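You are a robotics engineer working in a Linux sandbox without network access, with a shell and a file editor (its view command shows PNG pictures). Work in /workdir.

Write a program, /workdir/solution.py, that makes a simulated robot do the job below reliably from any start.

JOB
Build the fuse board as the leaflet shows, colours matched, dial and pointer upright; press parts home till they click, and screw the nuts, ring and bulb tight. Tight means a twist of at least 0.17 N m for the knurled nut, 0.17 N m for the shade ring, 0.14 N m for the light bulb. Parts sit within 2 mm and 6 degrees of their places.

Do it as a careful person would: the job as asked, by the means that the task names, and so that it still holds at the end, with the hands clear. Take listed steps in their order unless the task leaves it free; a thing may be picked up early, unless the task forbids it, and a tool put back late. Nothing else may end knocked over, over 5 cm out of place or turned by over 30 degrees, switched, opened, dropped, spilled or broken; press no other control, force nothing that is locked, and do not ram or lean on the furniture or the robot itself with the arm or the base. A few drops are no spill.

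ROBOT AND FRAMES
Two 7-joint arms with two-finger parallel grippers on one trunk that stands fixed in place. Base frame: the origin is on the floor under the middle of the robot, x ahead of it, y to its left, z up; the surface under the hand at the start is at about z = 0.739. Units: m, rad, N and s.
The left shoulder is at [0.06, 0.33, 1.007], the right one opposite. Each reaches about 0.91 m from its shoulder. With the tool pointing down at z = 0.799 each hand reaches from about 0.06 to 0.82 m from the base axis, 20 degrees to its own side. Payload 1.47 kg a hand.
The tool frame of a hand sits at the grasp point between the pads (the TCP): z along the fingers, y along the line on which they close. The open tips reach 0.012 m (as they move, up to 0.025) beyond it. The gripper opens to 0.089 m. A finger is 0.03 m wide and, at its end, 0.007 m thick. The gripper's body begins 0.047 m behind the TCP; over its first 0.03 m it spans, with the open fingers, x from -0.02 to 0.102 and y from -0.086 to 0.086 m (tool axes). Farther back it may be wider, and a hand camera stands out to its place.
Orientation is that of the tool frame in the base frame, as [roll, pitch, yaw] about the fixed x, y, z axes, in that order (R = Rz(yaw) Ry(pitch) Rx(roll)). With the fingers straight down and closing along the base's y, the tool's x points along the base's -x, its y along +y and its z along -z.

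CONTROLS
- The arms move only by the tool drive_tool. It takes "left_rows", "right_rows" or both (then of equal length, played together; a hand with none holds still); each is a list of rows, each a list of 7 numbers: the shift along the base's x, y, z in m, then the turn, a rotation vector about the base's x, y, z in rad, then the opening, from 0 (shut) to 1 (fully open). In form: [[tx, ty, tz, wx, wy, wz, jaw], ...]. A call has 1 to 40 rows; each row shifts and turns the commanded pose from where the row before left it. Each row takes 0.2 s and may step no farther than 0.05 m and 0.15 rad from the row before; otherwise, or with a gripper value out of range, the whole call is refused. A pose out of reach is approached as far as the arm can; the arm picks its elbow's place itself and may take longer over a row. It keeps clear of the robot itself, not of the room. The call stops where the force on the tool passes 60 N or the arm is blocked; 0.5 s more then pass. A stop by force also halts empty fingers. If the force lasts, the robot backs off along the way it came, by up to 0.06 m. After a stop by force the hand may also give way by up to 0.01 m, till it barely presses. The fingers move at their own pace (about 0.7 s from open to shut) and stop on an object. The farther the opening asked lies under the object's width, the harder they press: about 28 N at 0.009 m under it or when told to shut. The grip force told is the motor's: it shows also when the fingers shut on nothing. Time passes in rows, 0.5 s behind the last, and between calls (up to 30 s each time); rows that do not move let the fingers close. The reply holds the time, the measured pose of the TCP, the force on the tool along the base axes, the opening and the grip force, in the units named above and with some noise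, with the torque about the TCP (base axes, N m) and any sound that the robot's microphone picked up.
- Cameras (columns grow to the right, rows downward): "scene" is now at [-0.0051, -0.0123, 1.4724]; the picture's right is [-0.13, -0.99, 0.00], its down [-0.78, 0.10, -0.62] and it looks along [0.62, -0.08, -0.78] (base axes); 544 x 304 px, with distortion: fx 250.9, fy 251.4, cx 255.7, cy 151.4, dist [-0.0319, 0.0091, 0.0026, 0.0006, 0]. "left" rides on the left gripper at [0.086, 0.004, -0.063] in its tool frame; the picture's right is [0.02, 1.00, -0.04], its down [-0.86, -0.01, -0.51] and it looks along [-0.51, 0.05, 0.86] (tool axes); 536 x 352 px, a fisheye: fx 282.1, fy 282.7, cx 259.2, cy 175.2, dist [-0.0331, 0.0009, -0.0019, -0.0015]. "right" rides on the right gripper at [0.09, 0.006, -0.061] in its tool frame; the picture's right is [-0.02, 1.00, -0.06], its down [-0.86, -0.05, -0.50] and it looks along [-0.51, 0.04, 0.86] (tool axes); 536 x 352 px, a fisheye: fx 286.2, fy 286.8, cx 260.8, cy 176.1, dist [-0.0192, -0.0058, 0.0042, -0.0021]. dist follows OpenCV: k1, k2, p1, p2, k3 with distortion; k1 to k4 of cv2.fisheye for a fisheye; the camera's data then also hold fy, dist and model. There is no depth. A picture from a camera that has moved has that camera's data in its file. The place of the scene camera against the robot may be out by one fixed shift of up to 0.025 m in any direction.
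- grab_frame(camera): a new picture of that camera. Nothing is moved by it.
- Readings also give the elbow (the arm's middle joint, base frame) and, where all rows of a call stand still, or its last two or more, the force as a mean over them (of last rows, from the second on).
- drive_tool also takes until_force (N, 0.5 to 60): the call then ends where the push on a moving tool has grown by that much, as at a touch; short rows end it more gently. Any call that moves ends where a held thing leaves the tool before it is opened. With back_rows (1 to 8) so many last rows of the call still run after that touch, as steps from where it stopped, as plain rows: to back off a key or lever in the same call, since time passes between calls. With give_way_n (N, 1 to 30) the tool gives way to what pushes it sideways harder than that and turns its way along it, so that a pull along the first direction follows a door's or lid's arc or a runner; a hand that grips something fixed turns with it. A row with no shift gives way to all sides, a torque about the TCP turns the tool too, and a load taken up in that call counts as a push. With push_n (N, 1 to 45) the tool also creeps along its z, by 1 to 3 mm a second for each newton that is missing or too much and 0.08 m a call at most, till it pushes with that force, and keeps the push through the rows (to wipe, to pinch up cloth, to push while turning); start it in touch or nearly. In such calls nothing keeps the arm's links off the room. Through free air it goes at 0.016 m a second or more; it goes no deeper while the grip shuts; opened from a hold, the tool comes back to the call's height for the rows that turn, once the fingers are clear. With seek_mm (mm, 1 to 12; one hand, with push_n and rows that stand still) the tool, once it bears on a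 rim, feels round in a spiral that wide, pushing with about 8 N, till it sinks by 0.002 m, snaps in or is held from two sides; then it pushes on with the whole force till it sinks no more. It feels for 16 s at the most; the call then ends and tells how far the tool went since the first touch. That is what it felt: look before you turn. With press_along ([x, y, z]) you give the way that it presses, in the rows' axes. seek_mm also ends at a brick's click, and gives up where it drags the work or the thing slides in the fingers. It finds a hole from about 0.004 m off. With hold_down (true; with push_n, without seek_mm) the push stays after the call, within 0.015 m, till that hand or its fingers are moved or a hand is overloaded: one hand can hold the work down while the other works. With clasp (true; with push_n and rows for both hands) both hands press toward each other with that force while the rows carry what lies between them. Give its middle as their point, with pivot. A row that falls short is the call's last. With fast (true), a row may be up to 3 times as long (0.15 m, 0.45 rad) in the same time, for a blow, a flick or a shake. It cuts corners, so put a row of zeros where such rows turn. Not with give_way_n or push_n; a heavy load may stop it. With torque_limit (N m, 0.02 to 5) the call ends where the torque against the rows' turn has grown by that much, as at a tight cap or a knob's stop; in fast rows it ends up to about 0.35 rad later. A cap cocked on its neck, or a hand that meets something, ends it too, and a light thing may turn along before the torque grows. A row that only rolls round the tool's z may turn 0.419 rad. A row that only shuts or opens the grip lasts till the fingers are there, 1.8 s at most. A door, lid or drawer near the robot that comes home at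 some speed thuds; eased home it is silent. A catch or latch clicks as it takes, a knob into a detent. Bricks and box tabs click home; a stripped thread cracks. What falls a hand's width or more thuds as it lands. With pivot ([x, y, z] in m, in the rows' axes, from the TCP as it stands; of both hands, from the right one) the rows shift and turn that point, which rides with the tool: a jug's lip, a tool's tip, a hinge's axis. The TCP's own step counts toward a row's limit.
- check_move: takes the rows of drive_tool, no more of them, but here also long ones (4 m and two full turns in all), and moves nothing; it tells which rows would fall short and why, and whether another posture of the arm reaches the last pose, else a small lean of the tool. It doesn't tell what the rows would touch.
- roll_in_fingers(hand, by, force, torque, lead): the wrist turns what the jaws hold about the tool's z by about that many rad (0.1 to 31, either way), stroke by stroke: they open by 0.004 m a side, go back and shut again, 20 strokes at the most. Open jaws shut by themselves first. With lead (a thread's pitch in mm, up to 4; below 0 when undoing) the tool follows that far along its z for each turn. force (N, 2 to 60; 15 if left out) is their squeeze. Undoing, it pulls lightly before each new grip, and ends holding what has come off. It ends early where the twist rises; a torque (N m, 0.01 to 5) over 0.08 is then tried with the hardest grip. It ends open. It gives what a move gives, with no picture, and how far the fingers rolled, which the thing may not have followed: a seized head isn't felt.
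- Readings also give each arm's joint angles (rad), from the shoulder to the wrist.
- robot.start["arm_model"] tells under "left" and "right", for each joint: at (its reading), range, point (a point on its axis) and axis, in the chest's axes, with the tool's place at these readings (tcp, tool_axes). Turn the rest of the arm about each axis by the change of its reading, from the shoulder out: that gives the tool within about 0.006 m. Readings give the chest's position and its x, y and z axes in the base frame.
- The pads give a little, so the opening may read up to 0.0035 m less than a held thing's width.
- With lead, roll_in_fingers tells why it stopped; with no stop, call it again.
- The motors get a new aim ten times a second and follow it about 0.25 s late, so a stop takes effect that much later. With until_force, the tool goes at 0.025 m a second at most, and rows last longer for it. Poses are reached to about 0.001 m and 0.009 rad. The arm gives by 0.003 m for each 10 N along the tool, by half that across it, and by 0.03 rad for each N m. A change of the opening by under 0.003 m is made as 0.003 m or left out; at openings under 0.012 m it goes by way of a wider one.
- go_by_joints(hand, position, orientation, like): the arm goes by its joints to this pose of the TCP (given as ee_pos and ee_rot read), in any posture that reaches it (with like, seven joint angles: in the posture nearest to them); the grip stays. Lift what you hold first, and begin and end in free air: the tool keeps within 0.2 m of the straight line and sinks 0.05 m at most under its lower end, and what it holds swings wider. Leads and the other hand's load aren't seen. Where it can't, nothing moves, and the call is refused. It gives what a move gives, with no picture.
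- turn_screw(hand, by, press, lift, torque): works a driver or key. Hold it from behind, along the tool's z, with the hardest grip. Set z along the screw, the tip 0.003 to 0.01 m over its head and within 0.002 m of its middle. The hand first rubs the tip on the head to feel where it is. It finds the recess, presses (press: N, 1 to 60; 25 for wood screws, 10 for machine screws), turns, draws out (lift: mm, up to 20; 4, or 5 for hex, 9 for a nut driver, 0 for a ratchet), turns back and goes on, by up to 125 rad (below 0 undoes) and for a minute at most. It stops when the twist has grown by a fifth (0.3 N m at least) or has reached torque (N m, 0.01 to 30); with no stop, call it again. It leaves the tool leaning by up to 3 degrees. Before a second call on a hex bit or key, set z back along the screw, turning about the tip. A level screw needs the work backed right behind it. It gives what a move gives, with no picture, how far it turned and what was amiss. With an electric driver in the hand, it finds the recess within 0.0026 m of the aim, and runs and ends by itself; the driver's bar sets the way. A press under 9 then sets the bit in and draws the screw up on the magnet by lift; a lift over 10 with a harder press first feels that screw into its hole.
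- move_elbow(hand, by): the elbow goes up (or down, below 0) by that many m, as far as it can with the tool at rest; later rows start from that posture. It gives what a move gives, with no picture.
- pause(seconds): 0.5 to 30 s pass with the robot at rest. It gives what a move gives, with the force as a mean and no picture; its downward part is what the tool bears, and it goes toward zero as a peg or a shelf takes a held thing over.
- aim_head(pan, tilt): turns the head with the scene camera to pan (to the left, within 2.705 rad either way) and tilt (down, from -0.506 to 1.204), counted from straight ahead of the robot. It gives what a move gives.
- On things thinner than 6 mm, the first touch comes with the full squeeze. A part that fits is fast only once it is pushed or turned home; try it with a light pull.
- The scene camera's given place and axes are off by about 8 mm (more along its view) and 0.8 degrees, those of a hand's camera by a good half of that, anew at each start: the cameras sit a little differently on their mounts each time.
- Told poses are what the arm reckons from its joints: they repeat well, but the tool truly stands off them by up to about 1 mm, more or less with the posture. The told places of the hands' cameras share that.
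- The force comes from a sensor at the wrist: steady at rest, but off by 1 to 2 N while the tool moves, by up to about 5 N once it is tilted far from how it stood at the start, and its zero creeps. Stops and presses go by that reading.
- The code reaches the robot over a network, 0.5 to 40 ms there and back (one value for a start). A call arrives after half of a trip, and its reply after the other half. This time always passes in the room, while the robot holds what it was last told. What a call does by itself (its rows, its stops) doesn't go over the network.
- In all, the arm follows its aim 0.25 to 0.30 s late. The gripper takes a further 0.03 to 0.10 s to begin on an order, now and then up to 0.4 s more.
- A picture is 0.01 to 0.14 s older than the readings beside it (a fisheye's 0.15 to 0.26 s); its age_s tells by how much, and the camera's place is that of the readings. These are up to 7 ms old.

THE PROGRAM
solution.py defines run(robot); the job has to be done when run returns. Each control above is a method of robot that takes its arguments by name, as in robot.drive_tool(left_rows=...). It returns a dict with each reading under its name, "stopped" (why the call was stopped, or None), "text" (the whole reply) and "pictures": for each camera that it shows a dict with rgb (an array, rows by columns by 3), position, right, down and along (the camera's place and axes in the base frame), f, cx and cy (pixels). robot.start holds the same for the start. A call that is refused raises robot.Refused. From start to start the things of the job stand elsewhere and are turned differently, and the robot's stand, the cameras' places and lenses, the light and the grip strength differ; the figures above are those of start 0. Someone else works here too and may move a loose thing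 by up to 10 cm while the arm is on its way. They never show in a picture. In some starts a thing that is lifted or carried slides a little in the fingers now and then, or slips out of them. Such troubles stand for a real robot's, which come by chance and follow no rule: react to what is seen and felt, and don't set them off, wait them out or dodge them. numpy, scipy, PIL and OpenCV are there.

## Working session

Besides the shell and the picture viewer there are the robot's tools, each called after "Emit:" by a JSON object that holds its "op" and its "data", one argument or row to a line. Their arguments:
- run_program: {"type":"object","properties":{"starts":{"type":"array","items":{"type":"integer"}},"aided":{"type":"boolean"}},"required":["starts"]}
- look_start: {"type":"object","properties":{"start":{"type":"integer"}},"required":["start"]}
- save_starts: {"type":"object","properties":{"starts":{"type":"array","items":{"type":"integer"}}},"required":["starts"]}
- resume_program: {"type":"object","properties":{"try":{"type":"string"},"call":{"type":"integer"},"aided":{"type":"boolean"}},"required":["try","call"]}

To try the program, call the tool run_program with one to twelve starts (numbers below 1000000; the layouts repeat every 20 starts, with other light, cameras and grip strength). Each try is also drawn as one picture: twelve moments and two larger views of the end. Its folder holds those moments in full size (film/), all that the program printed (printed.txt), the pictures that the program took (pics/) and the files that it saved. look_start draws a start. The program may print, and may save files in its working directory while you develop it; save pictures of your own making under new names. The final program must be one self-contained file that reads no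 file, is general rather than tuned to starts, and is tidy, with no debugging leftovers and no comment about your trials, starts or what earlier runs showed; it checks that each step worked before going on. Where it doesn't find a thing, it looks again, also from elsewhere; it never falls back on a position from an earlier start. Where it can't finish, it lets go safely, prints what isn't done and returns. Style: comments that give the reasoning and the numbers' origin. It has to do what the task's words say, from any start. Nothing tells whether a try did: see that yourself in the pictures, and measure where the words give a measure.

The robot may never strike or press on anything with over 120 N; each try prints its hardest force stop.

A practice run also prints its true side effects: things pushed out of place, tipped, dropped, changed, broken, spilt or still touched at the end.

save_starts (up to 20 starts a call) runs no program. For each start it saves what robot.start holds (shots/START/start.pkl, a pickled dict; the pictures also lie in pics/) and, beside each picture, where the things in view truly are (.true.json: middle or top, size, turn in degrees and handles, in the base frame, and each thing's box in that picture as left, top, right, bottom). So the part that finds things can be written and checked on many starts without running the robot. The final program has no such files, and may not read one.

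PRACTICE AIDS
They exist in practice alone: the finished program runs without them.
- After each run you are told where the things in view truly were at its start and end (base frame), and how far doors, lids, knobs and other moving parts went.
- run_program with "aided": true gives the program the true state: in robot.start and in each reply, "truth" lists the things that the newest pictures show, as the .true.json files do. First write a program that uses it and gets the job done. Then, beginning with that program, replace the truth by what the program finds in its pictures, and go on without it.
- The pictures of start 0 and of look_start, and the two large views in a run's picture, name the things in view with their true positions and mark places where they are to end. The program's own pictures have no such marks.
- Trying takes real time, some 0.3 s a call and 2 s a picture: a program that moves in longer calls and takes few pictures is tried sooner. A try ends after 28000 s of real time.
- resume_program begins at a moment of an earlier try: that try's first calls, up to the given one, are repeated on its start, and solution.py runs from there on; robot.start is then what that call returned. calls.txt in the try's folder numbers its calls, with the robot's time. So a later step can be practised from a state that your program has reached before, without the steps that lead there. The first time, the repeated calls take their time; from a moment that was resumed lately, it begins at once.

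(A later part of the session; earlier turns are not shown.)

```bash
cd /workdir && wc -l src/*.py && cat src/a_head.py src/g_kinds.py
```

```text
    95 src/a_head.py
   276 src/b_shapes.py
   193 src/c_view.py
    73 src/d_kin.py
   169 src/e_bench.py
   328 src/f_arm.py
   121 src/g_kinds.py
   163 src/h_find.py
   197 src/i_plan.py
   260 src/j_scene.py
   169 src/k_errand.py
   435 src/l_job.py
  2479 total
"""Builds the fuse board from the loose parts on the bench.

Lengths are metres, except in the drawings of the parts: those are millimetres of a kit whose
board is 330 mm long. A kit differs from it by one common factor, which is measured on the board.
"""
import collections
import contextlib
import itertools

import cv2
import numpy as np
from scipy import ndimage
from scipy.spatial.transform import Rotation

cv2.setNumThreads(1)

MM = 0.001
DEG = np.pi / 180
X, Y, Z = np.eye(3)
CHANCE = np.random.default_rng(0)       # varies a retry


class Trouble(Exception):
    """A step did not work out; the caller looks again and retries."""


# ---------------------------------------------------------------------------------------------
# Poses are 4 x 4 matrices.

def unit(v):
    return v / (np.linalg.norm(v, axis=-1, keepdims=True) + 1e-12)


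def dot(a, b):
    return np.einsum('...i,...i->...', a, b)


def cross(a, b):
    return a[..., [1, 2, 0]] * b[..., [2, 0, 1]] - a[..., [2, 0, 1]] * b[..., [1, 2, 0]]


def wrap(angle):
    return (angle + np.pi) % (2 * np.pi) - np.pi


def pose(at=(0, 0, 0), axes=np.eye(3)):
    T = np.eye(4)
    T[:3, :3], T[:3, 3] = axes, at
    return T


def turn(vector):
    return pose(axes=cv2.Rodrigues(np.array(vector, float))[0])


def turn_of(T):
    return Rotation.from_matrix(T[:3, :3]).as_rotvec()


def inverse(T):
    return pose(-T[:3, :3].T @ T[:3, 3], T[:3, :3].T)


def apply(T, points):
    return np.asarray(points) @ T[:3, :3].T + T[:3, 3]


def nudged(T, shift=(0, 0, 0), spin=(0, 0, 0)):
    """T shifted along, and turned in place about, the outer frame's axes."""
    return pose(T[:3, 3] + shift, turn(spin)[:3, :3] @ T[:3, :3])


def distance(A, B):
    return np.linalg.norm(A[:3, 3] - B[:3, 3])


def angle_between(a, b):
    return np.arccos(np.clip(dot(unit(a), unit(b)), -1, 1))


def swing(a, b):
    """The shortest turn that takes direction a to direction b."""
    return unit(cross(a, b)) * angle_between(a, b)


def circle(n):
    a = np.arange(n) * 2 * np.pi / n
    return np.stack([np.cos(a), np.sin(a), 0 * a], 1)


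def spread(a, b, step):
    """The middles of equal pieces of the line from a to b, each at most one step long."""
    a, b = np.array(a, float), np.array(b, float)
    n = max(1, int(np.ceil(np.linalg.norm(b - a) / step)))
    return a + np.multiply.outer((np.arange(n) + 0.5) / n, b - a)


# ---------------------------------------------------------------------------------------------
# The kinds of parts: how each can lie, how it looks then, and how it can be held.

ROUND, HALF_TURN, ONE_WAY = 0, 2, 1      # symmetry about the upright axis
PIXEL = 1.5 * MM                         # of a template
BUSH, LAMP, KNOB, METER = 'cable bush', 'pilot lamp', 'selector knob', 'voltmeter'
BASE, CARRIER, BLOCK, LINK = 'fuse base', 'fuse carrier', 'neutral block', 'brass link'
NUT, HOLDER, RING, BULB, STAND = 'knurled nut', 'lamp holder', 'shade ring', 'light bulb', 'bulb stand'
STUDS = 'studs'


class Pinch:
    """All ways for the pads to close on a part along one axis, as tool poses in the part's frame."""

    def __init__(self, shape, axis, width, middle):
        cloud = np.vstack([shape.edges[:, :3], shape.skin[:, :3]])
        across = (cloud - middle) @ axis
        wider = cloud[np.abs(across) > width / 2 + 0.5 * MM]
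        faces = [cloud[np.abs(across - side * width / 2) < 0.16 * MM] for side in (-1, 1)]
        x, tip = np.mgrid[-10:10.1:2.5, -12:16.1:1].reshape(2, -1, 1) * MM
        down = X if axis[2] else -Z
        tools, costs, leans = [], [], []
        for number, (y, lean) in enumerate(itertools.product((axis, -axis), np.arange(0, 360, 7.5) * DEG)):
            frame = pose(middle, np.c_[cross(y, down), y, down]) @ turn(lean * Y)
            # How far the points reach in from the edges of a pad, which is 30 mm wide.
            foul, *holds = (np.minimum(15 * MM - np.abs(p[:, 0] - x), tip - p[:, 2]).max(1, initial=-1) / MM
                            for p in (apply(inverse(frame), points) for points in (wider, *faces)))
            hold = np.minimum(*holds)
            good = (hold > 3.5) & (foul < -1.2)
            shifts = np.tile(np.eye(4), (good.sum(), 1, 1))
            shifts[:, 0, 3:], shifts[:, 2, 3:] = x[good], tip[good] - fingertip(width)
            tools.append(frame @ shifts)
            costs.append(0.02 * (10 - hold[good]).clip(0) ** 2 + (12 * abs(x) + 6 * abs(tip - 4 * MM))[good, 0])
            leans.append(np.full(good.sum(), number))
        self.tools, self.costs, self.leans = map(np.concatenate, (tools, costs, leans))
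        self.width = width


class Kind:
    def __init__(self, name, drawing, scale, symmetry, pinches, tips, lies=0):
        """pinches: (axis, width, middle) of the places where the part can be held.

        tips: (axis, degrees) by which it can lie tipped over; lies: how it usually does.
        """
        self.name, self.shape, self.symmetry, self.lies = name, drawing.scaled(scale), symmetry, lies
        self.rests = [self.resting(turn(axis * angle * DEG)) for axis, angle in ((Z, 0), *tips)]
        self.pinches = [Pinch(self.shape, axis, width * scale * MM, middle * scale * MM)
                        for axis, width, middle in pinches]
        self.templates = {}

    def resting(self, T):
        """The part, turned as in T, on the plane z = 0 with its middle over the origin."""
        T = pose(-T[:3, :3] @ self.shape.middle, T[:3, :3])
        return nudged(T, -apply(T, self.shape.outer)[:, 2].min() * Z)

    def looks(self, rest, slant):
        """Poses and templates for an eye that leans by slant towards x.

        A template lists (layer, row, column) of 40 skin, 40 edge and 16 background samples.
        """
        if (rest, slant) not in self.templates:
            axes = turn(slant * Y)[:3, :3]
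            eye = 0.28 * axes[:, 2] + AIM_HEIGHT * Z

            def flat(points):
                p = (points - eye) @ axes
                return p[:, :2] * -0.28 / p[:, 2:] / PIXEL

            def evenly(weights):
                return np.searchsorted(np.cumsum(weights) / weights.sum(), np.arange(0.5, 40) / 40)

            steps = 2 * int(self.shape.radius / (2 * MM))
            yaws = np.arange(steps) * 2 * np.pi / steps
            if abs(self.rests[rest][2, 2]) > 0.99:
                yaws = yaws[:steps // self.symmetry if self.symmetry else 1]
            poses, templates = [turn(yaw * Z) @ self.rests[rest] for yaw in yaws], []
            for T in poses:
                skin, areas, paints = self.shape.skin_seen(apply(inverse(T), eye))
                points, strokes = self.shape.edges_seen(apply(inverse(T), eye))
                edges = flat(apply(T, points))
                ways = flat(apply(T, points + strokes)) - edges
                layers = EDGE_LAYER + np.round(np.arctan2(*ways.T) * 6 / np.pi) % 6
                templates.append(np.vstack([
                    np.c_[paints, flat(apply(T, skin))][evenly(areas)],
                    np.c_[layers, edges][evenly(np.linalg.norm(ways, axis=1))],
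                    np.c_[np.full(16, GROUND), around(edges, 4 * MM / PIXEL)]]))
            self.templates[rest, slant] = poses, np.round(templates).astype('i4')
        return self.templates[rest, slant]


def around(points, margin):
    """Sixteen points just outside the convex outline of these."""
    hull = cv2.convexHull((points[:, None] + margin * circle(8)[:, :2]).reshape(-1, 2).astype('f4'))[:, 0]
    hull = np.vstack([hull, hull[0]])
    along = np.r_[0, np.cumsum(np.linalg.norm(np.diff(hull, axis=0), axis=1))]
    return np.stack([np.interp(np.arange(16) / 16 * along[-1], along, c) for c in hull.T], 1)


def make_kinds(scale):
    side, over = (Y, 90), (Y, 180)
    return {name: Kind(name, drawing, scale, *rest) for name, drawing, *rest in (
        (BUSH, draw_bush(), ROUND, [(Y, 26.6, 16 * Z), (Z, 21.4, 10.7 * Z)], [side, (Y, 70), over]),
        (LAMP, draw_lamp(), ROUND, [(Y, 29, 23 * Z), (Y, 25.9, 30 * Z), (Z, 37.6, 18.8 * Z)],
         [(Y, 79), (Y, 102), over], 1),
        (KNOB, draw_knob(), ONE_WAY, [(X, 11, 13 * Z), (Y, 34, 2 * Y + 13 * Z), (Y, 36, Y + 8 * Z), (X, 34, 2 * Z)],
         [(Y, 121), (Y, -121), (X, 96), (X, -70), over]),
        (METER, draw_meter(), ONE_WAY, [(Y, 54, 26 * Z), (Y, 45, 10 * Z)], [side, (Y, 77), over]),
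        (BASE, draw_base(), HALF_TURN, [(X, 32, 19 * Z), (Y, 78, 14 * Z), (Z, 28.2, 14.1 * Z)],
         [side, over, (X, 90)]),
        (CARRIER, draw_carrier(), HALF_TURN, [(X, 18.4, 29 * Z), (Y, 63, 18.5 * Z), (Z, 39, 19.5 * Z)],
         [side, (Y, 76), (Y, 103), over], 1),
        (BLOCK, draw_block(), HALF_TURN, [(X, 26, 9 * Z), (Z, 18, 9 * Z)], [side]),
        (LINK, draw_link(), HALF_TURN, [(X, 16, 6 * Z), (Z, 11.8, 5.9 * Z)], [side, over]),
        (NUT, draw_nut(), ROUND, [(Y, 24.5, 11 * Z), (Z, 17.7, 8.85 * Z)], [side, over, (Y, 43)]),
        (HOLDER, draw_holder(), ROUND, [(Y, 32.1, 35 * Z), (Y, 54, 13 * Z)], [(Y, 110), (Y, 42), side, over]),
        (RING, draw_ring(), ROUND, [(Y, 42.5, 8 * Z)], [side]),
        (BULB, draw_bulb(), ROUND, [(Y, 44.9, 51 * Z), (Z, 73.1, 36.55 * Z)], [(Y, 78)], 1),
        (STAND, draw_stand(), HALF_TURN, [], []),
        (STUDS, draw_studs(), HALF_TURN, [(Y, 69.7, 15 * Z)], []))}
```

```bash
cd /workdir && cat src/j_scene.py
```

```text
# ---------------------------------------------------------------------------------------------
# What lies where.

def footprint(shape, T):
    return cv2.convexHull((apply(T, shape.outer)[:, :2] / MM).astype('f4'))


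def overlap(a, b):
    return cv2.intersectConvexConvex(a, b)[0] / min(cv2.contourArea(a), cv2.contourArea(b))


class Seat:
    def __init__(self, step, place, scale):
        self.step, self.colour = step, None
        self.entry, self.floor, self.top, self.rim, self.let_go = (
            length * scale * MM for length in (step.entry, step.floor, step.top, step.rim, step.let_go))
        self.pose = pose(np.array([*place, PANEL_TOP + step.home]) * scale * MM)


class Scene:
    """The board with what is built on it, its open seats, and the loose parts."""

    def __init__(self, robot):
        self.bench, self.ear = Bench(), Ear()
        self.finder = Finder(self.bench)
        self.arms = left, right = [Arm(robot, side, self.bench, self.ear) for side in SHOULDER]
        left.other, right.other = right, left
        self.parts, self.seats, self.done, self.doubts = [], [], [], []
        self.built, self.board_lost = None, False

    def things(self, but=None):
        board = [(self.built, self.board)] if self.built else []
        return board + [(part.kind.shape, part.pose) for part in self.parts if part is not but]

    def furnish(self, taken=None):
        self.bench.furnish(self.things(taken), [(taken.kind.shape, taken.pose)] if taken else [])

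    def chart(self, views):
        self.bench.clear[:] = TALLEST
        for view in views:
            self.bench.carve(view)
        if not self.seats:
            self.bench.find_wall()
        self.furnish()

    def survey(self, jitter=0.0):
        """Pictures of the whole bench, each arm taking its own half."""
        views = []
        for arm, ys in zip(self.arms, ((0.5, 0.29, 0.08), (-0.47, -0.27, -0.07))):
            arm.other.park()
            for x, y in [(0.4, y) for y in ys] + [(0.72, y) for y in ys[::-1]]:
                point = np.r_[(x, y) + jitter * CHANCE.uniform(-0.2, 0.2, 2), self.bench.top]
                if point @ self.bench.wall[0] < self.bench.wall[1] - 0.03:
                    with contextlib.suppress(Trouble):
                        views.append(arm.look_at(point, 0.32, jitter))
                        self.bench.carve(views[-1])
                        self.bench.find_wall()
                        self.furnish()
        arm.park()
        return views

    def explore(self, start):
        bench, views = self.bench, [arm.view(start) for arm in self.arms]
        bench.learn_wood(views)
        self.chart(views)
        for jitter in (0, 0.3, 0.5):
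            views += self.survey(jitter)
            errors = {side: rough_camera_error([v for v in views if v.side == side]) for side in SHOULDER}
            for view in views:
                view.correct(errors[view.side])
            with contextlib.suppress(Trouble):
                self.board, self.scale = calibrate(*self.finder.find_board(views), views, errors)
                shape = draw_board().scaled(self.scale)
                say('board', self.board[:3, 3], self.scale, [round(v.agreement(shape, self.board), 2) for v in views])  # DEV
                if max(view.agreement(shape, self.board) for view in views) > 0.5:
                    break
        else:
            raise Trouble('the board was not found')
        self.built, self.home, bench.top = shape, self.board, self.board[2, 3]
        for arm in self.arms:
            arm.camera_error = errors[arm.side]
        bench.learn_wood(views)
        self.chart(views)
        self.finder.learn_panel(self.built, self.board, views)
        self.kinds = make_kinds(self.scale)
        self.seats = [Seat(step, place, self.scale) for step in STEPS for place in step.places]
        colours = self.finder.patch_colours(self.board, self.scale, views)
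        for name in (LAMP, BASE, CARRIER):
            for seat, colour in zip(self.open_seats(name), colours):
                seat.colour = colour
        say('colours', colours)  # DEV
        self.take_stock(views)

    def review(self, name, views=()):
        """Forgets where the loose things were and surveys the bench anew, above all for this kind."""
        views = [*views, *self.survey(0.3)]
        self.find_board_again(views)
        self.parts = [part for part in self.parts if part.seated]
        self.chart(views)
        self.take_stock(views, name)

    def open_seats(self, name):
        return [seat for seat in self.seats if seat.step.name == name]

    def loose(self, name):
        return [part for part in self.parts if part.kind.name == name]

    def beyond_board(self, points):
        """How far outside the board's outline the points lie."""
        local = np.abs(apply(inverse(self.board), points)[..., :2])
        return (local - np.multiply(BOARD_SIZE, self.scale * MM / 2)).max(-1)

    def take_stock(self, views, name=None, near=None):
        """Searches the pictures for the parts that are missing.

        With a name, only for that kind: it may have fallen, so also tipped over and on the board.
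        Grain and shadows pass for a part up to a merit of 0.5, so less only counts as the best of the whole bench.
        """
        bench = self.bench
        missing = {kind: len(self.open_seats(kind.name)) + (kind.name == STAND) - len(self.loose(kind.name))
                   for kind in self.kinds.values()}
        wanted = [(kind, rest) for kind in missing if missing[kind] > 0
                  for rest in (range(len(kind.rests)) if kind.name == name else [kind.lies])]
        spots = bench.grid(16)[cv2.blur((bench.maps[0] == 0).astype('f4'), (41, 41))[::16, ::16] > 0.05]
        spots = spots[self.beyond_board(spots) > -0.02]
        if name:
            panel = bench.grid(16, PANEL_TOP * self.scale * MM)
            spots = np.vstack([spots, panel[self.beyond_board(panel) < 0.02]])
        spots = spots[np.min([np.linalg.norm((spots - at)[:, :2], axis=1) for at in SHOULDER.values()], 0) < 0.93]
        if near is not None:
            spots = spots[np.linalg.norm((spots - near)[:, :2], axis=1) < 0.25]
        fitted = [footprint(self.kinds[seat.step.name].shape, self.board @ seat.pose) for seat in self.done]
        found = [(merit, Part(kind, tints, T))
                 for merit, kind, tints, T in self.finder.search(wanted, spots, views, self.things())
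                 if all(overlap(footprint(kind.shape, T), outline) < 0.5 for outline in fitted)]
        for seat in self.open_seats(name):
            found += self.look_in(seat, views, near)
        found = [(merit * self.trust(part), part) for merit, part in found]
        least = 0.3 if near is None else 0.5
        for merit, part in sorted(found, key=lambda f: -f[0]):
            on_panel = part.ground > bench.top + 0.01
            if on_panel == (self.beyond_board(part.spot) < 0) and missing[part.kind] > 0 and merit > least:
                outline = footprint(part.kind.shape, part.pose)
                if all(overlap(outline, footprint(*thing)) < 0.15 for thing in self.things()[int(on_panel):]):
                    missing[part.kind] -= 1
                    self.parts.append(part)
                    say('found', part.kind.name, part.spot, '%.2f tilt %.0f' % (merit, angle_between(part.pose[:3, 2], Z) / DEG))  # DEV
        self.furnish()

    def trust(self, part):
        """A sighting counts less among the other job's things at the far right, and where it has misled before."""
        doubts = sum(kind is part.kind and np.linalg.norm(spot - part.spot) < 0.02 for kind, spot in self.doubts)
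        return 0.8 ** (doubts + 2 * (part.spot[1] < -0.68))

    def look_in(self, seat, views, lost_at):
        """Sightings (merit, part) of a part that has dropped into this seat.

        It shows poorly there. So if it was lost right above, that is reason enough to go and feel.
        """
        kind, home, found = self.kinds[seat.step.name], self.board @ seat.pose, []
        above = lost_at is not None and np.linalg.norm((lost_at - home[:3, 3])[:2]) < 0.012
        views = self.finder.best_views(home[:3, 3] + 0.04 * Z, views, (), 2)
        for share in (0.1, 0.4, 0.7) if views else ():
            T = raised(home, share * seat.entry)
            part = Part(kind, self.finder.tints(self.finder.tones_of(kind.shape, T, views, TINT)), T)
            part.rest_at(fit(kind.shape, T, views, FREE[2:3], others=self.things()), home[2, 3] + seat.floor)
            part.stays = above or seat.colour in (None, max(part.tints, key=part.tints.get))
            found.append((max(self.finder.merit(kind.shape, part.pose, views, self.things()) - 0.1, 0.51 * above), part))
        return found

    def overlook(self, point, span, jitter=0.0):
        """A picture of a point by the nearer arm, or else by the other."""
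        for arm in sorted(self.arms, key=lambda arm: np.linalg.norm(SHOULDER[arm.side] - point)):
            with contextlib.suppress(Trouble):
                arm.other.park()
                view = arm.look_at(point, span, jitter)
                self.bench.carve(view)
                return view
        raise Trouble('no view of that place')

    def look_for(self, part, near):
        """Looks for a part that is gone: from two sides where it was last, then over the whole bench."""
        self.forget(part)
        if near is None:
            self.doubts.append((part.kind, near := part.spot))
        name, near = part.kind.name, np.r_[near[:2], self.bench.top]
        known, views = len(self.loose(name)), []
        with contextlib.suppress(Trouble):
            views += [self.overlook(near, 0.26, 0.05)]
            if self.beyond_board(near) < 0:
                self.follow_board(views[0])
            views += [self.overlook(near, 0.26, 1.0)]
        self.take_stock(views, name, near)
        if len(self.loose(name)) == known:
            self.review(name, views)

    def confirm(self, part, view):
        """Takes a part's pose from a close look; tells whether it is there at all."""
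        kind, others = part.kind, self.things(part)
        self.bench.carve(view)
        best = expected = self.finder.examine(kind, part.pose, [view], others)
        terms, rivals = self.finder.terms, []  # DEV
        if not part.seated:
            rivals = self.finder.search([(kind, rest) for rest in range(len(kind.rests))], [part.spot], [view], others)
            # It takes more to show that the part lies on another face than that it has shifted.
            best = max([expected, *rivals],
                       key=lambda s: s[0] + 0.04 * (s is expected) + 0.05 * (s[3][2, :3] @ part.pose[2, :3] > 0.9))
        merit, _, tints, T = best
        say('confirm', kind.name, '%.2f' % expected[0], terms.round(2), 'rivals', [('%.2f' % r[0], int(angle_between(r[3][:3, 2], Z) / DEG)) for r in rivals[:3]], 'moved', ((T - part.pose)[:2, 3] / MM).round(1), check(view, kind, T))  # DEV
        if merit > 0.33:
            part.tints, part.pose = tints, T
        return merit > 0.33 or part.seated

    def tick_off(self, part, seat):
        self.built.join(part.kind.shape, seat.pose)
        self.seats.remove(seat)
        self.done.append(seat)
        self.ear.clicks = 0
        self.forget(part)

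    def forget(self, part):
        self.parts.remove(part)
        self.furnish()

    def move_board(self, T):
        self.bench.vacate(self.things()[:1])
        for part in self.parts:
            if part.ground > self.bench.top + 0.01:
                part.pose = T @ inverse(self.board) @ part.pose
        self.board = T

    def follow_board(self, view, in_hand=(), pivot=None):
        """Takes the board's pose from a close look; tells whether it is about where it was.

        A part that feels for its seat may shove it by some millimetres; a tight thread turns it about the pivot.
        """
        others, best, agreement = [*in_hand, *self.things()[1:]], self.board, 0
        turns = [] if pivot is None else [pose(pivot) @ turn(-a * DEG * Z) @ pose(-pivot) for a in range(2, 16, 2)]
        for guess in [np.eye(4), *turns, *map(pose, 0.007 * circle(6))]:
            T = fit(self.built, guess @ self.board, [view], FLAT, (9, 6, 4, 3, 2, 2), others)
            if (a := view.agreement(self.built, T, others)) > agreement:
                best, agreement = T, a
            if agreement > 0.68:
                break
        say('board moved', ((best - self.board)[:2, 3] / MM).round(1), (turn_of(best @ inverse(self.board))[2] / DEG).round(2), 'agree %.2f' % agreement)  # DEV
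        if agreement > 0.48:
            self.move_board(best)
        return agreement > 0.48

    def find_board_again(self, views=None):
        views = views or [self.overlook(self.board[:3, 3], 0.38, jitter) for jitter in (0.0, 0.5)]
        rough = self.finder.find_board(views)[0]
        rough = max((rough, rough @ turn(np.pi * Z)), key=lambda T: T[:3, 0] @ self.board[:3, 0])
        fits = [fit(self.built, T, views, FLAT, (12, 12, 9, 9, 6, 6, 4, 3, 2)) for T in (self.board, rough)]
        self.move_board(max(fits, key=lambda T: sum(view.agreement(self.built, T) for view in views)))
        self.board_lost = False
        say('board found again', self.board[:2, 3])  # DEV
        self.furnish()
```

```bash
cd /workdir && cat src/l_job.py
```

```text
# ---------------------------------------------------------------------------------------------
# The job.

FIRM = 48               # N; push fits take up to 42
THREAD = 7 * MM         # ring and bulb stand this high before they are turned
TIGHTER = 0.06          # N m more than the job asks: three times what the wrist misreads
MOST_SETBACKS = 16      # in a row


class Job:
    def __init__(self, scene):
        self.scene, self.bench, self.ear = scene, scene.bench, scene.ear
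        self.setbacks, self.faults = 0, []

    def build(self):
        scene = self.scene
        for step in STEPS:
            for _ in range(30 * len(step.places)):
                if scene.open_seats(step.name) and self.setbacks < MOST_SETBACKS:
                    try:
                        self.advance(step)
                    except Trouble as trouble:
                        print(f'{step.name}: {trouble}; trying again')
                        self.setbacks += 1
                        self.free_hands()
            if scene.open_seats(step.name):
                raise Trouble(f'the {step.name} could not be fitted')
        if not self.near_home(scene.board, 0.04):
            with contextlib.suppress(Trouble):
                self.shift_board(lambda board: self.near_home(board, 0.025))

    def near_home(self, board, limit):
        home = self.scene.home
        return distance(board, home) < limit and 0.1 * angle_between(board[:3, 0], home[:3, 0]) < limit

    def advance(self, step):
        """Moves one part of this step: to its seat, or to where it is better placed for that."""
        scene = self.scene
        if scene.board_lost:
            scene.find_board_again()
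        self.mend()
        if self.setbacks % 5 == 4 or not scene.loose(step.name):
            scene.review(step.name)
        if not scene.loose(step.name):
            raise Trouble('it is nowhere to be seen')
        part = scene.loose(step.name)[-1]
        say('=====', step.name)  # DEV
        if not part.seated:
            self.bring_within_reach(part)
        try:
            if part.stays:
                return self.fasten(part, self.hand_over(part.spot), self.seat_for(part))
            move, seat = self.approach(part, lambda: self.plan(part))
            if move.arm:
                self.run_errand(part, move, seat)
            else:
                self.make_room(part)
        except Gone as gone:
            self.free_hands()
            scene.look_for(gone.part, gone.place)
            raise

    def run_errand(self, part, move, seat):
        scene = self.scene
        errand = Errand(scene, part, move, max(1, self.setbacks / 4))
        errand.take()
        try:
            errand.insert(seat) if move.final else errand.set_down(move.drop)
        except Trouble:
            errand.check_hold()
            errand.set_down(move.pick)
            raise
        if move.final:
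            self.fasten(part, move.arm, seat, part.kind.name == NUT and self.run_down(move.arm, part, seat))
        elif all(part.pose[2, :3] @ rest[2, :3] < 0.999 for rest in part.kind.rests):
            scene.look_for(part, part.spot)

    def seat_for(self, part):
        """The open seat whose colour the part bears, or the one that it stays in."""
        seats = self.scene.open_seats(part.kind.name)
        if part.stays:
            return min(seats, key=lambda seat: distance(self.scene.board @ seat.pose, part.pose))
        return max(seats, key=lambda seat: part.tints.get(seat.colour, 0))

    def plan(self, part):
        scene, seat = self.scene, self.seat_for(part)
        scene.furnish(part)
        planner = Planner(scene.arms, self.bench, part.kind, 0.1 * self.setbacks * (self.setbacks > 1))
        return planner.next_move(part, planner.in_seat(seat, scene.board)), seat

    def bring_within_reach(self, part):
        """Draws the board nearer, if no hand can work at the part's seat where it stands."""
        scene, seat = self.scene, self.seat_for(part)

        def stretch(board):
            return min(np.linalg.norm(apply(board, seat.pose[:3, 3]) - at) for at in SHOULDER.values())

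        scene.furnish(part)
        planner = Planner(scene.arms, self.bench, part.kind)
        if not planner.suits(planner.in_seat(seat, scene.board)):
            self.shift_board(lambda board: stretch(board) < stretch(scene.board) - 0.02)

    def approach(self, part, plan):
        """Brings a hand over the part, and plans the move by what its camera sees from there."""
        looked = None
        for tries in range(6):
            if tries < 5:
                move, seat = plan()
            if not (arm := move.arm):
                break
            hover, joints = raised(move.pick, RISE), arm.postures(move.pick[None], RISE)[0]
            say('plan %.2f' % move.cost, arm.side, 'lean %.0f>%.0f' % tuple(angle_between(T[:3, 2], -Z) / DEG * np.sign(T[2, 0] + 1e-6) for T in (move.pick, move.drop)), 'w%.1f o%.1f' % (move.width / MM, move.opening / MM), move.final, move.drop[:3, 3], seat and seat.colour and (seat.colour, np.round(list(part.tints.values()), 1)))  # DEV
            if arm is looked and distance(arm.tool, hover) < 0.03 and np.abs(joints - arm.joints).max() < 0.6:
                arm.move(hover, gap=move.opening)
                break
            arm.other.park()
            arm.open()
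            arm.travel(joints)
            if not self.scene.confirm(part, arm.look()):
                raise Gone('it was not where it had been', part)
            looked = arm
        return move, seat

    def make_room(self, part):
        """Where no grip suits a part: first a closer look, then it or what is next to it is moved away."""
        scene = self.scene
        for jitter in (0.1, 1.0):
            if not scene.confirm(part, scene.overlook(part.spot, 0.2, jitter)):
                raise Gone('it was not where it had been', part)
        if self.plan(part)[0].arm:
            return
        gap = scene.beyond_board(part.spot)
        near = [(np.linalg.norm(other.spot - part.spot) - other.kind.shape.radius, other)
                for other in scene.parts if other is not part and other.kind.pinches]
        near = [thing for span, thing in sorted(near + [(gap, None)], key=lambda n: n[0]) if 0 < span < 0.13]
        if gap < 0 or not near or self.setbacks % 4 == 3:
            self.sweep(part)
        elif other := near[self.setbacks % len(near)]:
            self.set_aside(other)
        else:
            self.shift_board(lambda board: scene.beyond_board(apply(scene.board @ inverse(board), part.spot)) > gap + 0.025)
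        raise Trouble('no grip suited it')

    def sweep(self, part):
        """Pushes a part out into the open with the shut fingertips."""
        bench, level = self.bench, part.ground - self.bench.top
        self.scene.furnish(part)
        outline = apply(part.pose, part.kind.shape.outer) - part.spot
        core, height = part.spot + 0.5 * outline * (1, 1, 0) + 3 * MM * Z, 0.3 * outline[:, 2].max()
        room = cv2.distanceTransform((bench.maps[0] < level + 3 * MM).astype('u1'), cv2.DIST_L2, 5) * CELL
        room = room.clip(None, 0.05) * (bench.maps[0] > level - 3 * MM)      # not off the panel's edge
        holes = [apply(self.scene.board, seat.pose[:3, 3]) for seat in self.scene.seats if seat.step.home < 0]
        tools, shifts, costs = [], [], []
        for spin in SPINS:
            path = np.multiply.outer(np.arange(1, 11) * 0.01, way := spin[:3, 0])
            free = bench.headroom(core + path[:, None], 0).min(1) > 0
            for hole in holes:
                free &= np.linalg.norm((part.spot + path - hole)[:, :2], axis=1) > 0.045
            worth = (room[tuple(bench.cells(part.spot + path).T)] - 0.05 * path @ way) * np.cumprod(free)
            # The shut fingers push with their edges, 15 mm from the middle, or with their backs.
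            for quarter, lean in itertools.product(range(4), np.arange(-2, 3) * 15 * DEG):
                start = part.spot + ((outline @ way).min() - (0.019, 0.014)[quarter % 2]) * way
                tools.append(pose(start + (height + 0.015 * abs(lean)) * Z) @ spin
                             @ tool_down(quarter * np.pi / 2, lean) @ pose(-fingertip(0) * Z))
                shifts.append(path[worth.argmax()])
                hand = bench.hand_room(np.array([nudged(tools[-1], k * shifts[-1]) for k in (0, 0.3, 0.6, 1)]), 0)
                costs.append(abs(lean) - 100 * worth.max() - 200 * min(0, hand.min()) + CHANCE.random())
        self.scene.furnish()
        arm, tool = self.hover_over(np.array(tools), np.array(costs), RISE, 0, self.hand_over(part.spot))
        shift = shifts[np.abs(tools - tool).sum((1, 2)).argmin()]
        say('SWEEP', shift / MM, 'lean %.0f' % (angle_between(tool[:3, 2], -Z) / DEG))  # DEV
        arm.feel_to(tool, 0.03)
        arm.drive(2 * MM * Z * bool(arm.stopped))
        arm.drive(shift, step=0.004, until_force=TOUCH)
        arm.drive(-4 * MM * unit(shift))
        raise Gone('it had to be pushed into the open', part, part.spot + shift)

    def set_aside(self, part):
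        def plan():
            self.scene.furnish()
            planner = Planner(self.scene.arms, self.bench, part.kind)
            aside = planner.on_bench(part.kind.resting(part.pose))
            self.scene.furnish(part)
            return planner.take(part, aside), None

        if (move := self.approach(part, plan)[0]).arm:
            self.run_errand(part, move, None)

    def shift_board(self, suits):
        """Slides the board to the nearest free place that suits, held by its studs or by the block on them."""
        scene, bench, mm = self.scene, self.bench, self.scene.scale * MM
        bench.furnish(scene.things()[1:], scene.things()[:1])
        area = np.mgrid[-170:171:10, -115:116:10, 0:1].reshape(3, -1).T * mm
        changes = sorted(itertools.product(np.mgrid[-8:9, -8:9, 0:1].reshape(3, -1).T * 0.01, np.arange(-2, 3) * 7 * DEG),
                         key=lambda change: np.linalg.norm(change[0]) + 0.06 * abs(change[1]))
        free = [nudged(scene.board, shift, yaw * Z) for shift, yaw in changes
                if all(bench.headroom(apply(nudged(scene.board, k * shift, k * yaw * Z), area), 0).min() > -MM
                       for k in (1, 0.5))]
        goal = next(filter(suits, free), None)
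        scene.furnish()
        handle = Part(scene.kinds[BLOCK if any(seat.step.name == BLOCK for seat in scene.done) else STUDS], {},
                      scene.board @ pose(np.array([*NEUTRAL_AT, PANEL_TOP]) * mm))
        stage = Stage(handle.pose[None], handle.ground)
        move = Planner(scene.arms, bench, handle.kind).moves(stage, stage)[0]
        if goal is None or not (arm := move.arm):
            raise Trouble('the board is awkwardly placed and cannot be moved')
        say('SHIFT BOARD', (goal - scene.board)[:2, 3], turn_of(goal @ inverse(scene.board))[2] / DEG)  # DEV
        grasp = inverse(scene.board) @ move.pick
        arm.other.park()
        arm.open()
        arm.travel(arm.postures(move.pick[None], RISE)[0])
        self.watch_board(arm)
        arm.move(raised(scene.board @ grasp, RISE), gap=move.opening)
        if arm.feel_to(scene.board @ grasp) < 3 * MM:
            arm.drive(gap=0)
            arm.move(goal @ grasp, step=0.004, rows=8, until_force=20)
            moved = arm.tool @ inverse(grasp)
            scene.move_board(nudged(scene.board, (moved - scene.board)[:3, 3] * (1, 1, 0),
                                    turn_of(moved @ inverse(scene.board)) * Z))
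            arm.drive(gap=move.opening)
        arm.rise_to(move.pick[2, 3] + RISE)
        self.watch_board(arm)

    def hand_over(self, point):
        """Brings a hand to where its camera sees this point, and tells which."""
        side = self.scene.overlook(point, 0.24).side
        return next(arm for arm in self.scene.arms if arm.side == side)

    def watch_board(self, arm, pivot=None):
        arm.open()
        view = arm.look()
        if not self.scene.follow_board(view, pivot=pivot):
            self.scene.find_board_again()
        self.scene.furnish()
        return view

    def free_hands(self):
        """Lifts and opens the hands; what one still holds is first lowered till it rests."""
        for arm in self.scene.arms:
            if arm.jaw == 0 and arm.gap > 5 * MM:
                arm.feel_to(raised(arm.tool, self.bench.top - arm.tool[2, 3]))
                arm.drive(gap=arm.gap + SLACK / 2)
            arm.rise_to(min(arm.tool[2, 3] + RISE, self.bench.top + 0.16))
            arm.open()

    def hover_over(self, tools, costs, rise, gap, arm, crosswise=0):
        """Brings a hand, this one if it can, over the cheapest of these poses. Tells which hand and pose.

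        crosswise weighs that the fingers close across the arm, the way in which it gives most.
        """
        costs = np.where(self.bench.hand_room(raised(tools, 0.03), gap) > 0, costs, np.inf)
        for arm in (arm, arm.other):
            joints = arm.postures(tools, rise)
            totals = np.nan_to_num(costs + 0.3 * np.abs(joints - arm.joints).max(1), nan=np.inf, posinf=np.inf)
            totals += crosswise * np.abs(tools[:, :3, 1] @ unit(tools[0, :3, 3] - SHOULDER[arm.side]))
            if totals[best := totals.argmin()] < np.inf:
                arm.other.park()
                if np.abs(joints[best] - arm.joints).max() > 0.4:
                    arm.travel(joints[best])
                arm.reach(raised(tools[best], rise), gap=gap)
                return arm, tools[best]
        raise Trouble('its seat is out of reach')

    def fasten(self, part, arm, seat, tight=False):
        """Drives a part home that sits in its seat. tight: it has already borne its twist."""
        step, ear = seat.step, self.ear
        for attempt in range(4):
            view = self.stand_back(arm, part)
            arm, top = self.hover_over_top(arm, seat)
            proud = self.feel_top(arm, part, seat, top)
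            touch = proud  # DEV
            if step.clicks and ear.clicks < 1 and -3 * MM < proud < seat.entry:
                if part.kind.symmetry == ONE_WAY:
                    self.check_heading(part, view)
                arm.press(FIRM, lambda: ear.clicks >= 1 or arm.tool[2, 3] < top[2, 3] - 3 * MM)
                proud = self.feel_top(arm, part, seat, top)
            say('PRESS', step.name, 'lean %.0f touch %.1f end %.1f' % (angle_between(top[:3, 2], -Z) / DEG, touch / MM, proud / MM), ear.clicks - step.clicks)  # DEV
            arm.rise_to(top[2, 3] + seat.entry + 0.04)
            # A click is surer than a height, which the arm knows to about 1.5 mm.
            if (tight or not step.pitch) and ear.clicks >= step.clicks and abs(proud) < (2.5, 6)[step.clicks] * MM:
                break
            if proud < -3 * MM:
                raise Gone('it is not in its seat', part)
            if attempt == 3 or proud > (seat.let_go or seat.entry + 2 * MM):
                # Lifted from their threads, ring and bulb would tear the holder out.
                part.stays = step.let_go > 0 and proud < THREAD - 2 * MM
                raise Trouble('it did not go home')
            if step.pitch:
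                arm, tight = self.screw(arm, part, seat, attempt)
        self.scene.tick_off(part, seat)
        self.setbacks = 0
        say('fastened', step.name, seat.colour)  # DEV

    def stand_back(self, arm, part):
        """Lifts the hand off a seated part, and sees where the board is by now."""
        arm.rise_to(min(arm.tool[2, 3] + RISE, apply(part.pose, part.kind.shape.outer)[:, 2].max() + 0.06))
        view = self.watch_board(arm, part.pose[:3, 3])
        say('seated', check(view, part.kind, part.pose))  # DEV
        self.mend()
        return view

    def mend(self):
        """Presses home again what was heard to pop out, trying the parts nearest to where that was."""
        scene, ear = self.scene, self.ear
        if ear.clicks >= 0:
            return
        suspects = sorted((seat for seat in scene.done if seat.step.clicks),
                          key=lambda seat: distance(scene.board @ seat.pose, ear.popped_at))
        for seat in suspects[:1 + self.setbacks][:4]:
            arm = self.hand_over(apply(scene.board, seat.pose[:3, 3]))
            self.watch_board(arm)
            say('MEND', seat.step.name)  # DEV
            with contextlib.suppress(Trouble):
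                arm, top = (self.straddle_ring if seat.step.name == HOLDER else self.hover_over_top)(arm, seat)
                arm.feel_to(raised(top, -4 * MM))
                if self.setbacks % 2:
                    arm.drive(gap=0)        # steadies the fingers, though the ring then takes some of the push
                arm.press(FIRM, lambda: ear.clicks >= 0 or arm.tool[2, 3] < top[2, 3] - 3 * MM)
                arm.drive(gap=arm.gap + 2 * SLACK * (arm.gap > 5 * MM))
                arm.rise_to(top[2, 3] + 0.11)
                self.watch_board(arm)
            if ear.clicks >= 0:
                return
        if self.setbacks < 6:
            raise Trouble('a fitted part has come loose')
        ear.clicks = 0
        self.faults.append(f'the {suspects[0].step.name} may have come loose')

    def straddle_ring(self, arm, seat):
        """Brings the fingertips over the holder's flange, on either side of the ring that hides the rest of it.

        Tells the hand, and its pose when it touches the flange. It leans far over, to pass the bulb.
        """
        scene, width = self.scene, self.scene.kinds[RING].pinches[0].width
        flange = raised(scene.board @ seat.pose, 18 * scene.scale * MM)
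        tools = np.array([flange @ spin @ tool_down(0, lean * DEG) @ pose((0.014, 0, -fingertip(width)))
                          for lean in (56, 64) for spin in SPINS])
        rooms = self.bench.hand_room(raised(tools, 4 * MM), width + 2 * SLACK)
        costs = np.where(rooms > 0, CHANCE.random(len(tools)), np.inf)
        arm, tool = self.hover_over(tools, costs, 0.11, width + 2 * SLACK, arm, 3)
        arm.feel_to(raised(tool, 7 * MM))
        arm.drive(gap=width + MM)
        return arm, tool

    def check_heading(self, part, view):
        T = fit(part.kind.shape, part.pose, [view], UPRIGHT, others=self.scene.things(part))
        say('heading %.1f' % (turn_of(T @ inverse(self.scene.board))[2] / DEG))  # DEV
        # The job allows 6 degrees, and the picture tells it to about one.
        if angle_between(T[:3, 1], self.scene.board[:3, 1]) > min(5, 3.5 + self.setbacks / 5) * DEG:
            part.pose, part.stays = T, False
            raise Trouble('it sits askew')

    def hover_over_top(self, arm, seat):
        """Brings fingertips over a seated part. Tells the hand, and its pose when it touches the part at home."""
        home = self.scene.board @ seat.pose
        # Open fingers splay under a push; they only serve to feel for the ring round the holder's neck.
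        gap, spins, rolls, tools, costs = 1.9 * seat.rim * (seat.step.name == RING), SPINS, [0], [], []
        leans = np.arange(-4, 5) * 8 * DEG
        if seat.step.name == BASE:
            spins, rolls = SPINS[::12], leans       # the fingers' ends have to bridge its slot
        for spin, lean, roll in itertools.product(spins, leans, rolls):
            # Leaning fingers touch with the lowest edge of their ends.
            edge = (-0.014 * np.sign(lean), 0.0065 * np.sign(roll), fingertip(gap))
            tools.append(home @ spin @ pose((-seat.rim * np.sign(lean), 0, seat.top))
                         @ tool_down(0, lean) @ turn(roll * X) @ inverse(pose(edge)))
            costs.append(4 * abs(lean) + 3 * abs(roll))
        return self.hover_over(np.array(tools), np.array(costs), seat.entry + 0.04, gap, arm)

    def feel_top(self, arm, part, seat, top):
        """Tells, and takes into its pose, how far a seated part stands proud."""
        known = (part.pose - self.scene.board @ seat.pose)[2, 3]
        proud = arm.feel_to(raised(top, -4 * MM), known + 0.008) - 4 * MM
        part.rest_at(raised(part.pose, max(0, proud) - known), part.ground)
        return proud

    def screw(self, arm, part, seat, attempt):
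        """Comes down round a seated part and screws it home. Tells the hand, and whether the part is tight.

        A rolling wrist wanders by a millimetre, which levers the holder out of its clips; they bear
        0.5 N m. So ring and bulb are run down by light strokes, and only gripped for the last twist.
        """
        scene, home, width = self.scene, self.scene.board @ seat.pose, part.kind.pinches[0].width
        leans, tools, costs = np.arange(-3, 4) * 8 * DEG * (part.kind.name != NUT), [], []
        for spin, lean in itertools.product(SPINS, leans):
            # The pads meet the part 8 mm from their tips, which stay clear of what is below.
            height = max(seat.floor + 0.01 + 0.015 * abs(lean), seat.top - 0.022)
            tools.append(home @ spin @ pose(height * Z) @ tool_down(0, lean) @ pose((0.008 - fingertip(width)) * Z))
            costs.append(4 * abs(lean))
        scene.furnish(part)
        rooms = [self.bench.hand_room(np.array([nudged(T, side * STROKE * cross(Z, T[:3, 1])) for T in tools]),
                                      width + SLACK) for side in (-0.5, 0.5)]
        costs = costs - 500 * np.min(rooms, 0).clip(None, 0)
        scene.furnish()
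        arm, tool = self.hover_over(np.array(tools), costs, 0.05, width + SLACK, arm, 6)
        if arm.feel_to(tool) > 3 * MM:
            return arm, False
        if part.kind.name == NUT:
            return arm, self.run_down(arm, part, seat)
        strokes = (part.pose - home)[2, 3] / (seat.step.pitch * MM) * np.pi * width / STROKE
        arm.stroke(int(np.clip(strokes - 3, 1, 10)), 1.0 + 0.6 * attempt)
        return arm, arm.twist(seat.step.twist + TIGHTER, width, home[:3, 3])

    def run_down(self, arm, part, seat):
        """Rolls the nut between the upright fingers down its stud. Tells whether it is tight."""
        width, twist = part.kind.pinches[0].width, seat.step.twist + TIGHTER
        height = part.pose[2, 3] + seat.floor + 2 * MM + fingertip(width)
        if arm.feel_to(raised(arm.tool, height - arm.tool[2, 3])) > 3 * MM:
            return False
        for _ in range(5):
            start = arm.tool[2, 3]
            arm.call('roll_in_fingers', hand=arm.side, by=31, torque=twist, lead=seat.step.pitch)
            say('SCREW went %.1f' % ((start - arm.tool[2, 3]) / MM), arm.stopped)  # DEV
            if arm.twist(twist, width, arm.tool[:3, 3]):
                return True
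            if arm.tool[2, 3] > start - MM:
                break
        return False


def run(robot):
    scene, job = Scene(robot), None
    try:
        scene.explore(robot.start)
        job = Job(scene)
        job.build()
    except Trouble as trouble:
        print(f'Stopped: {trouble}.')
    for arm in scene.arms:
        with contextlib.suppress(Trouble):
            arm.park()
    undone = [seat.step.name for seat in scene.seats] + job.faults if job else [step.name for step in STEPS]
    print('Not done: ' + ', '.join(undone) if undone else 'The fuse board is built.')
    SCENE.append(scene)  # DEV
```

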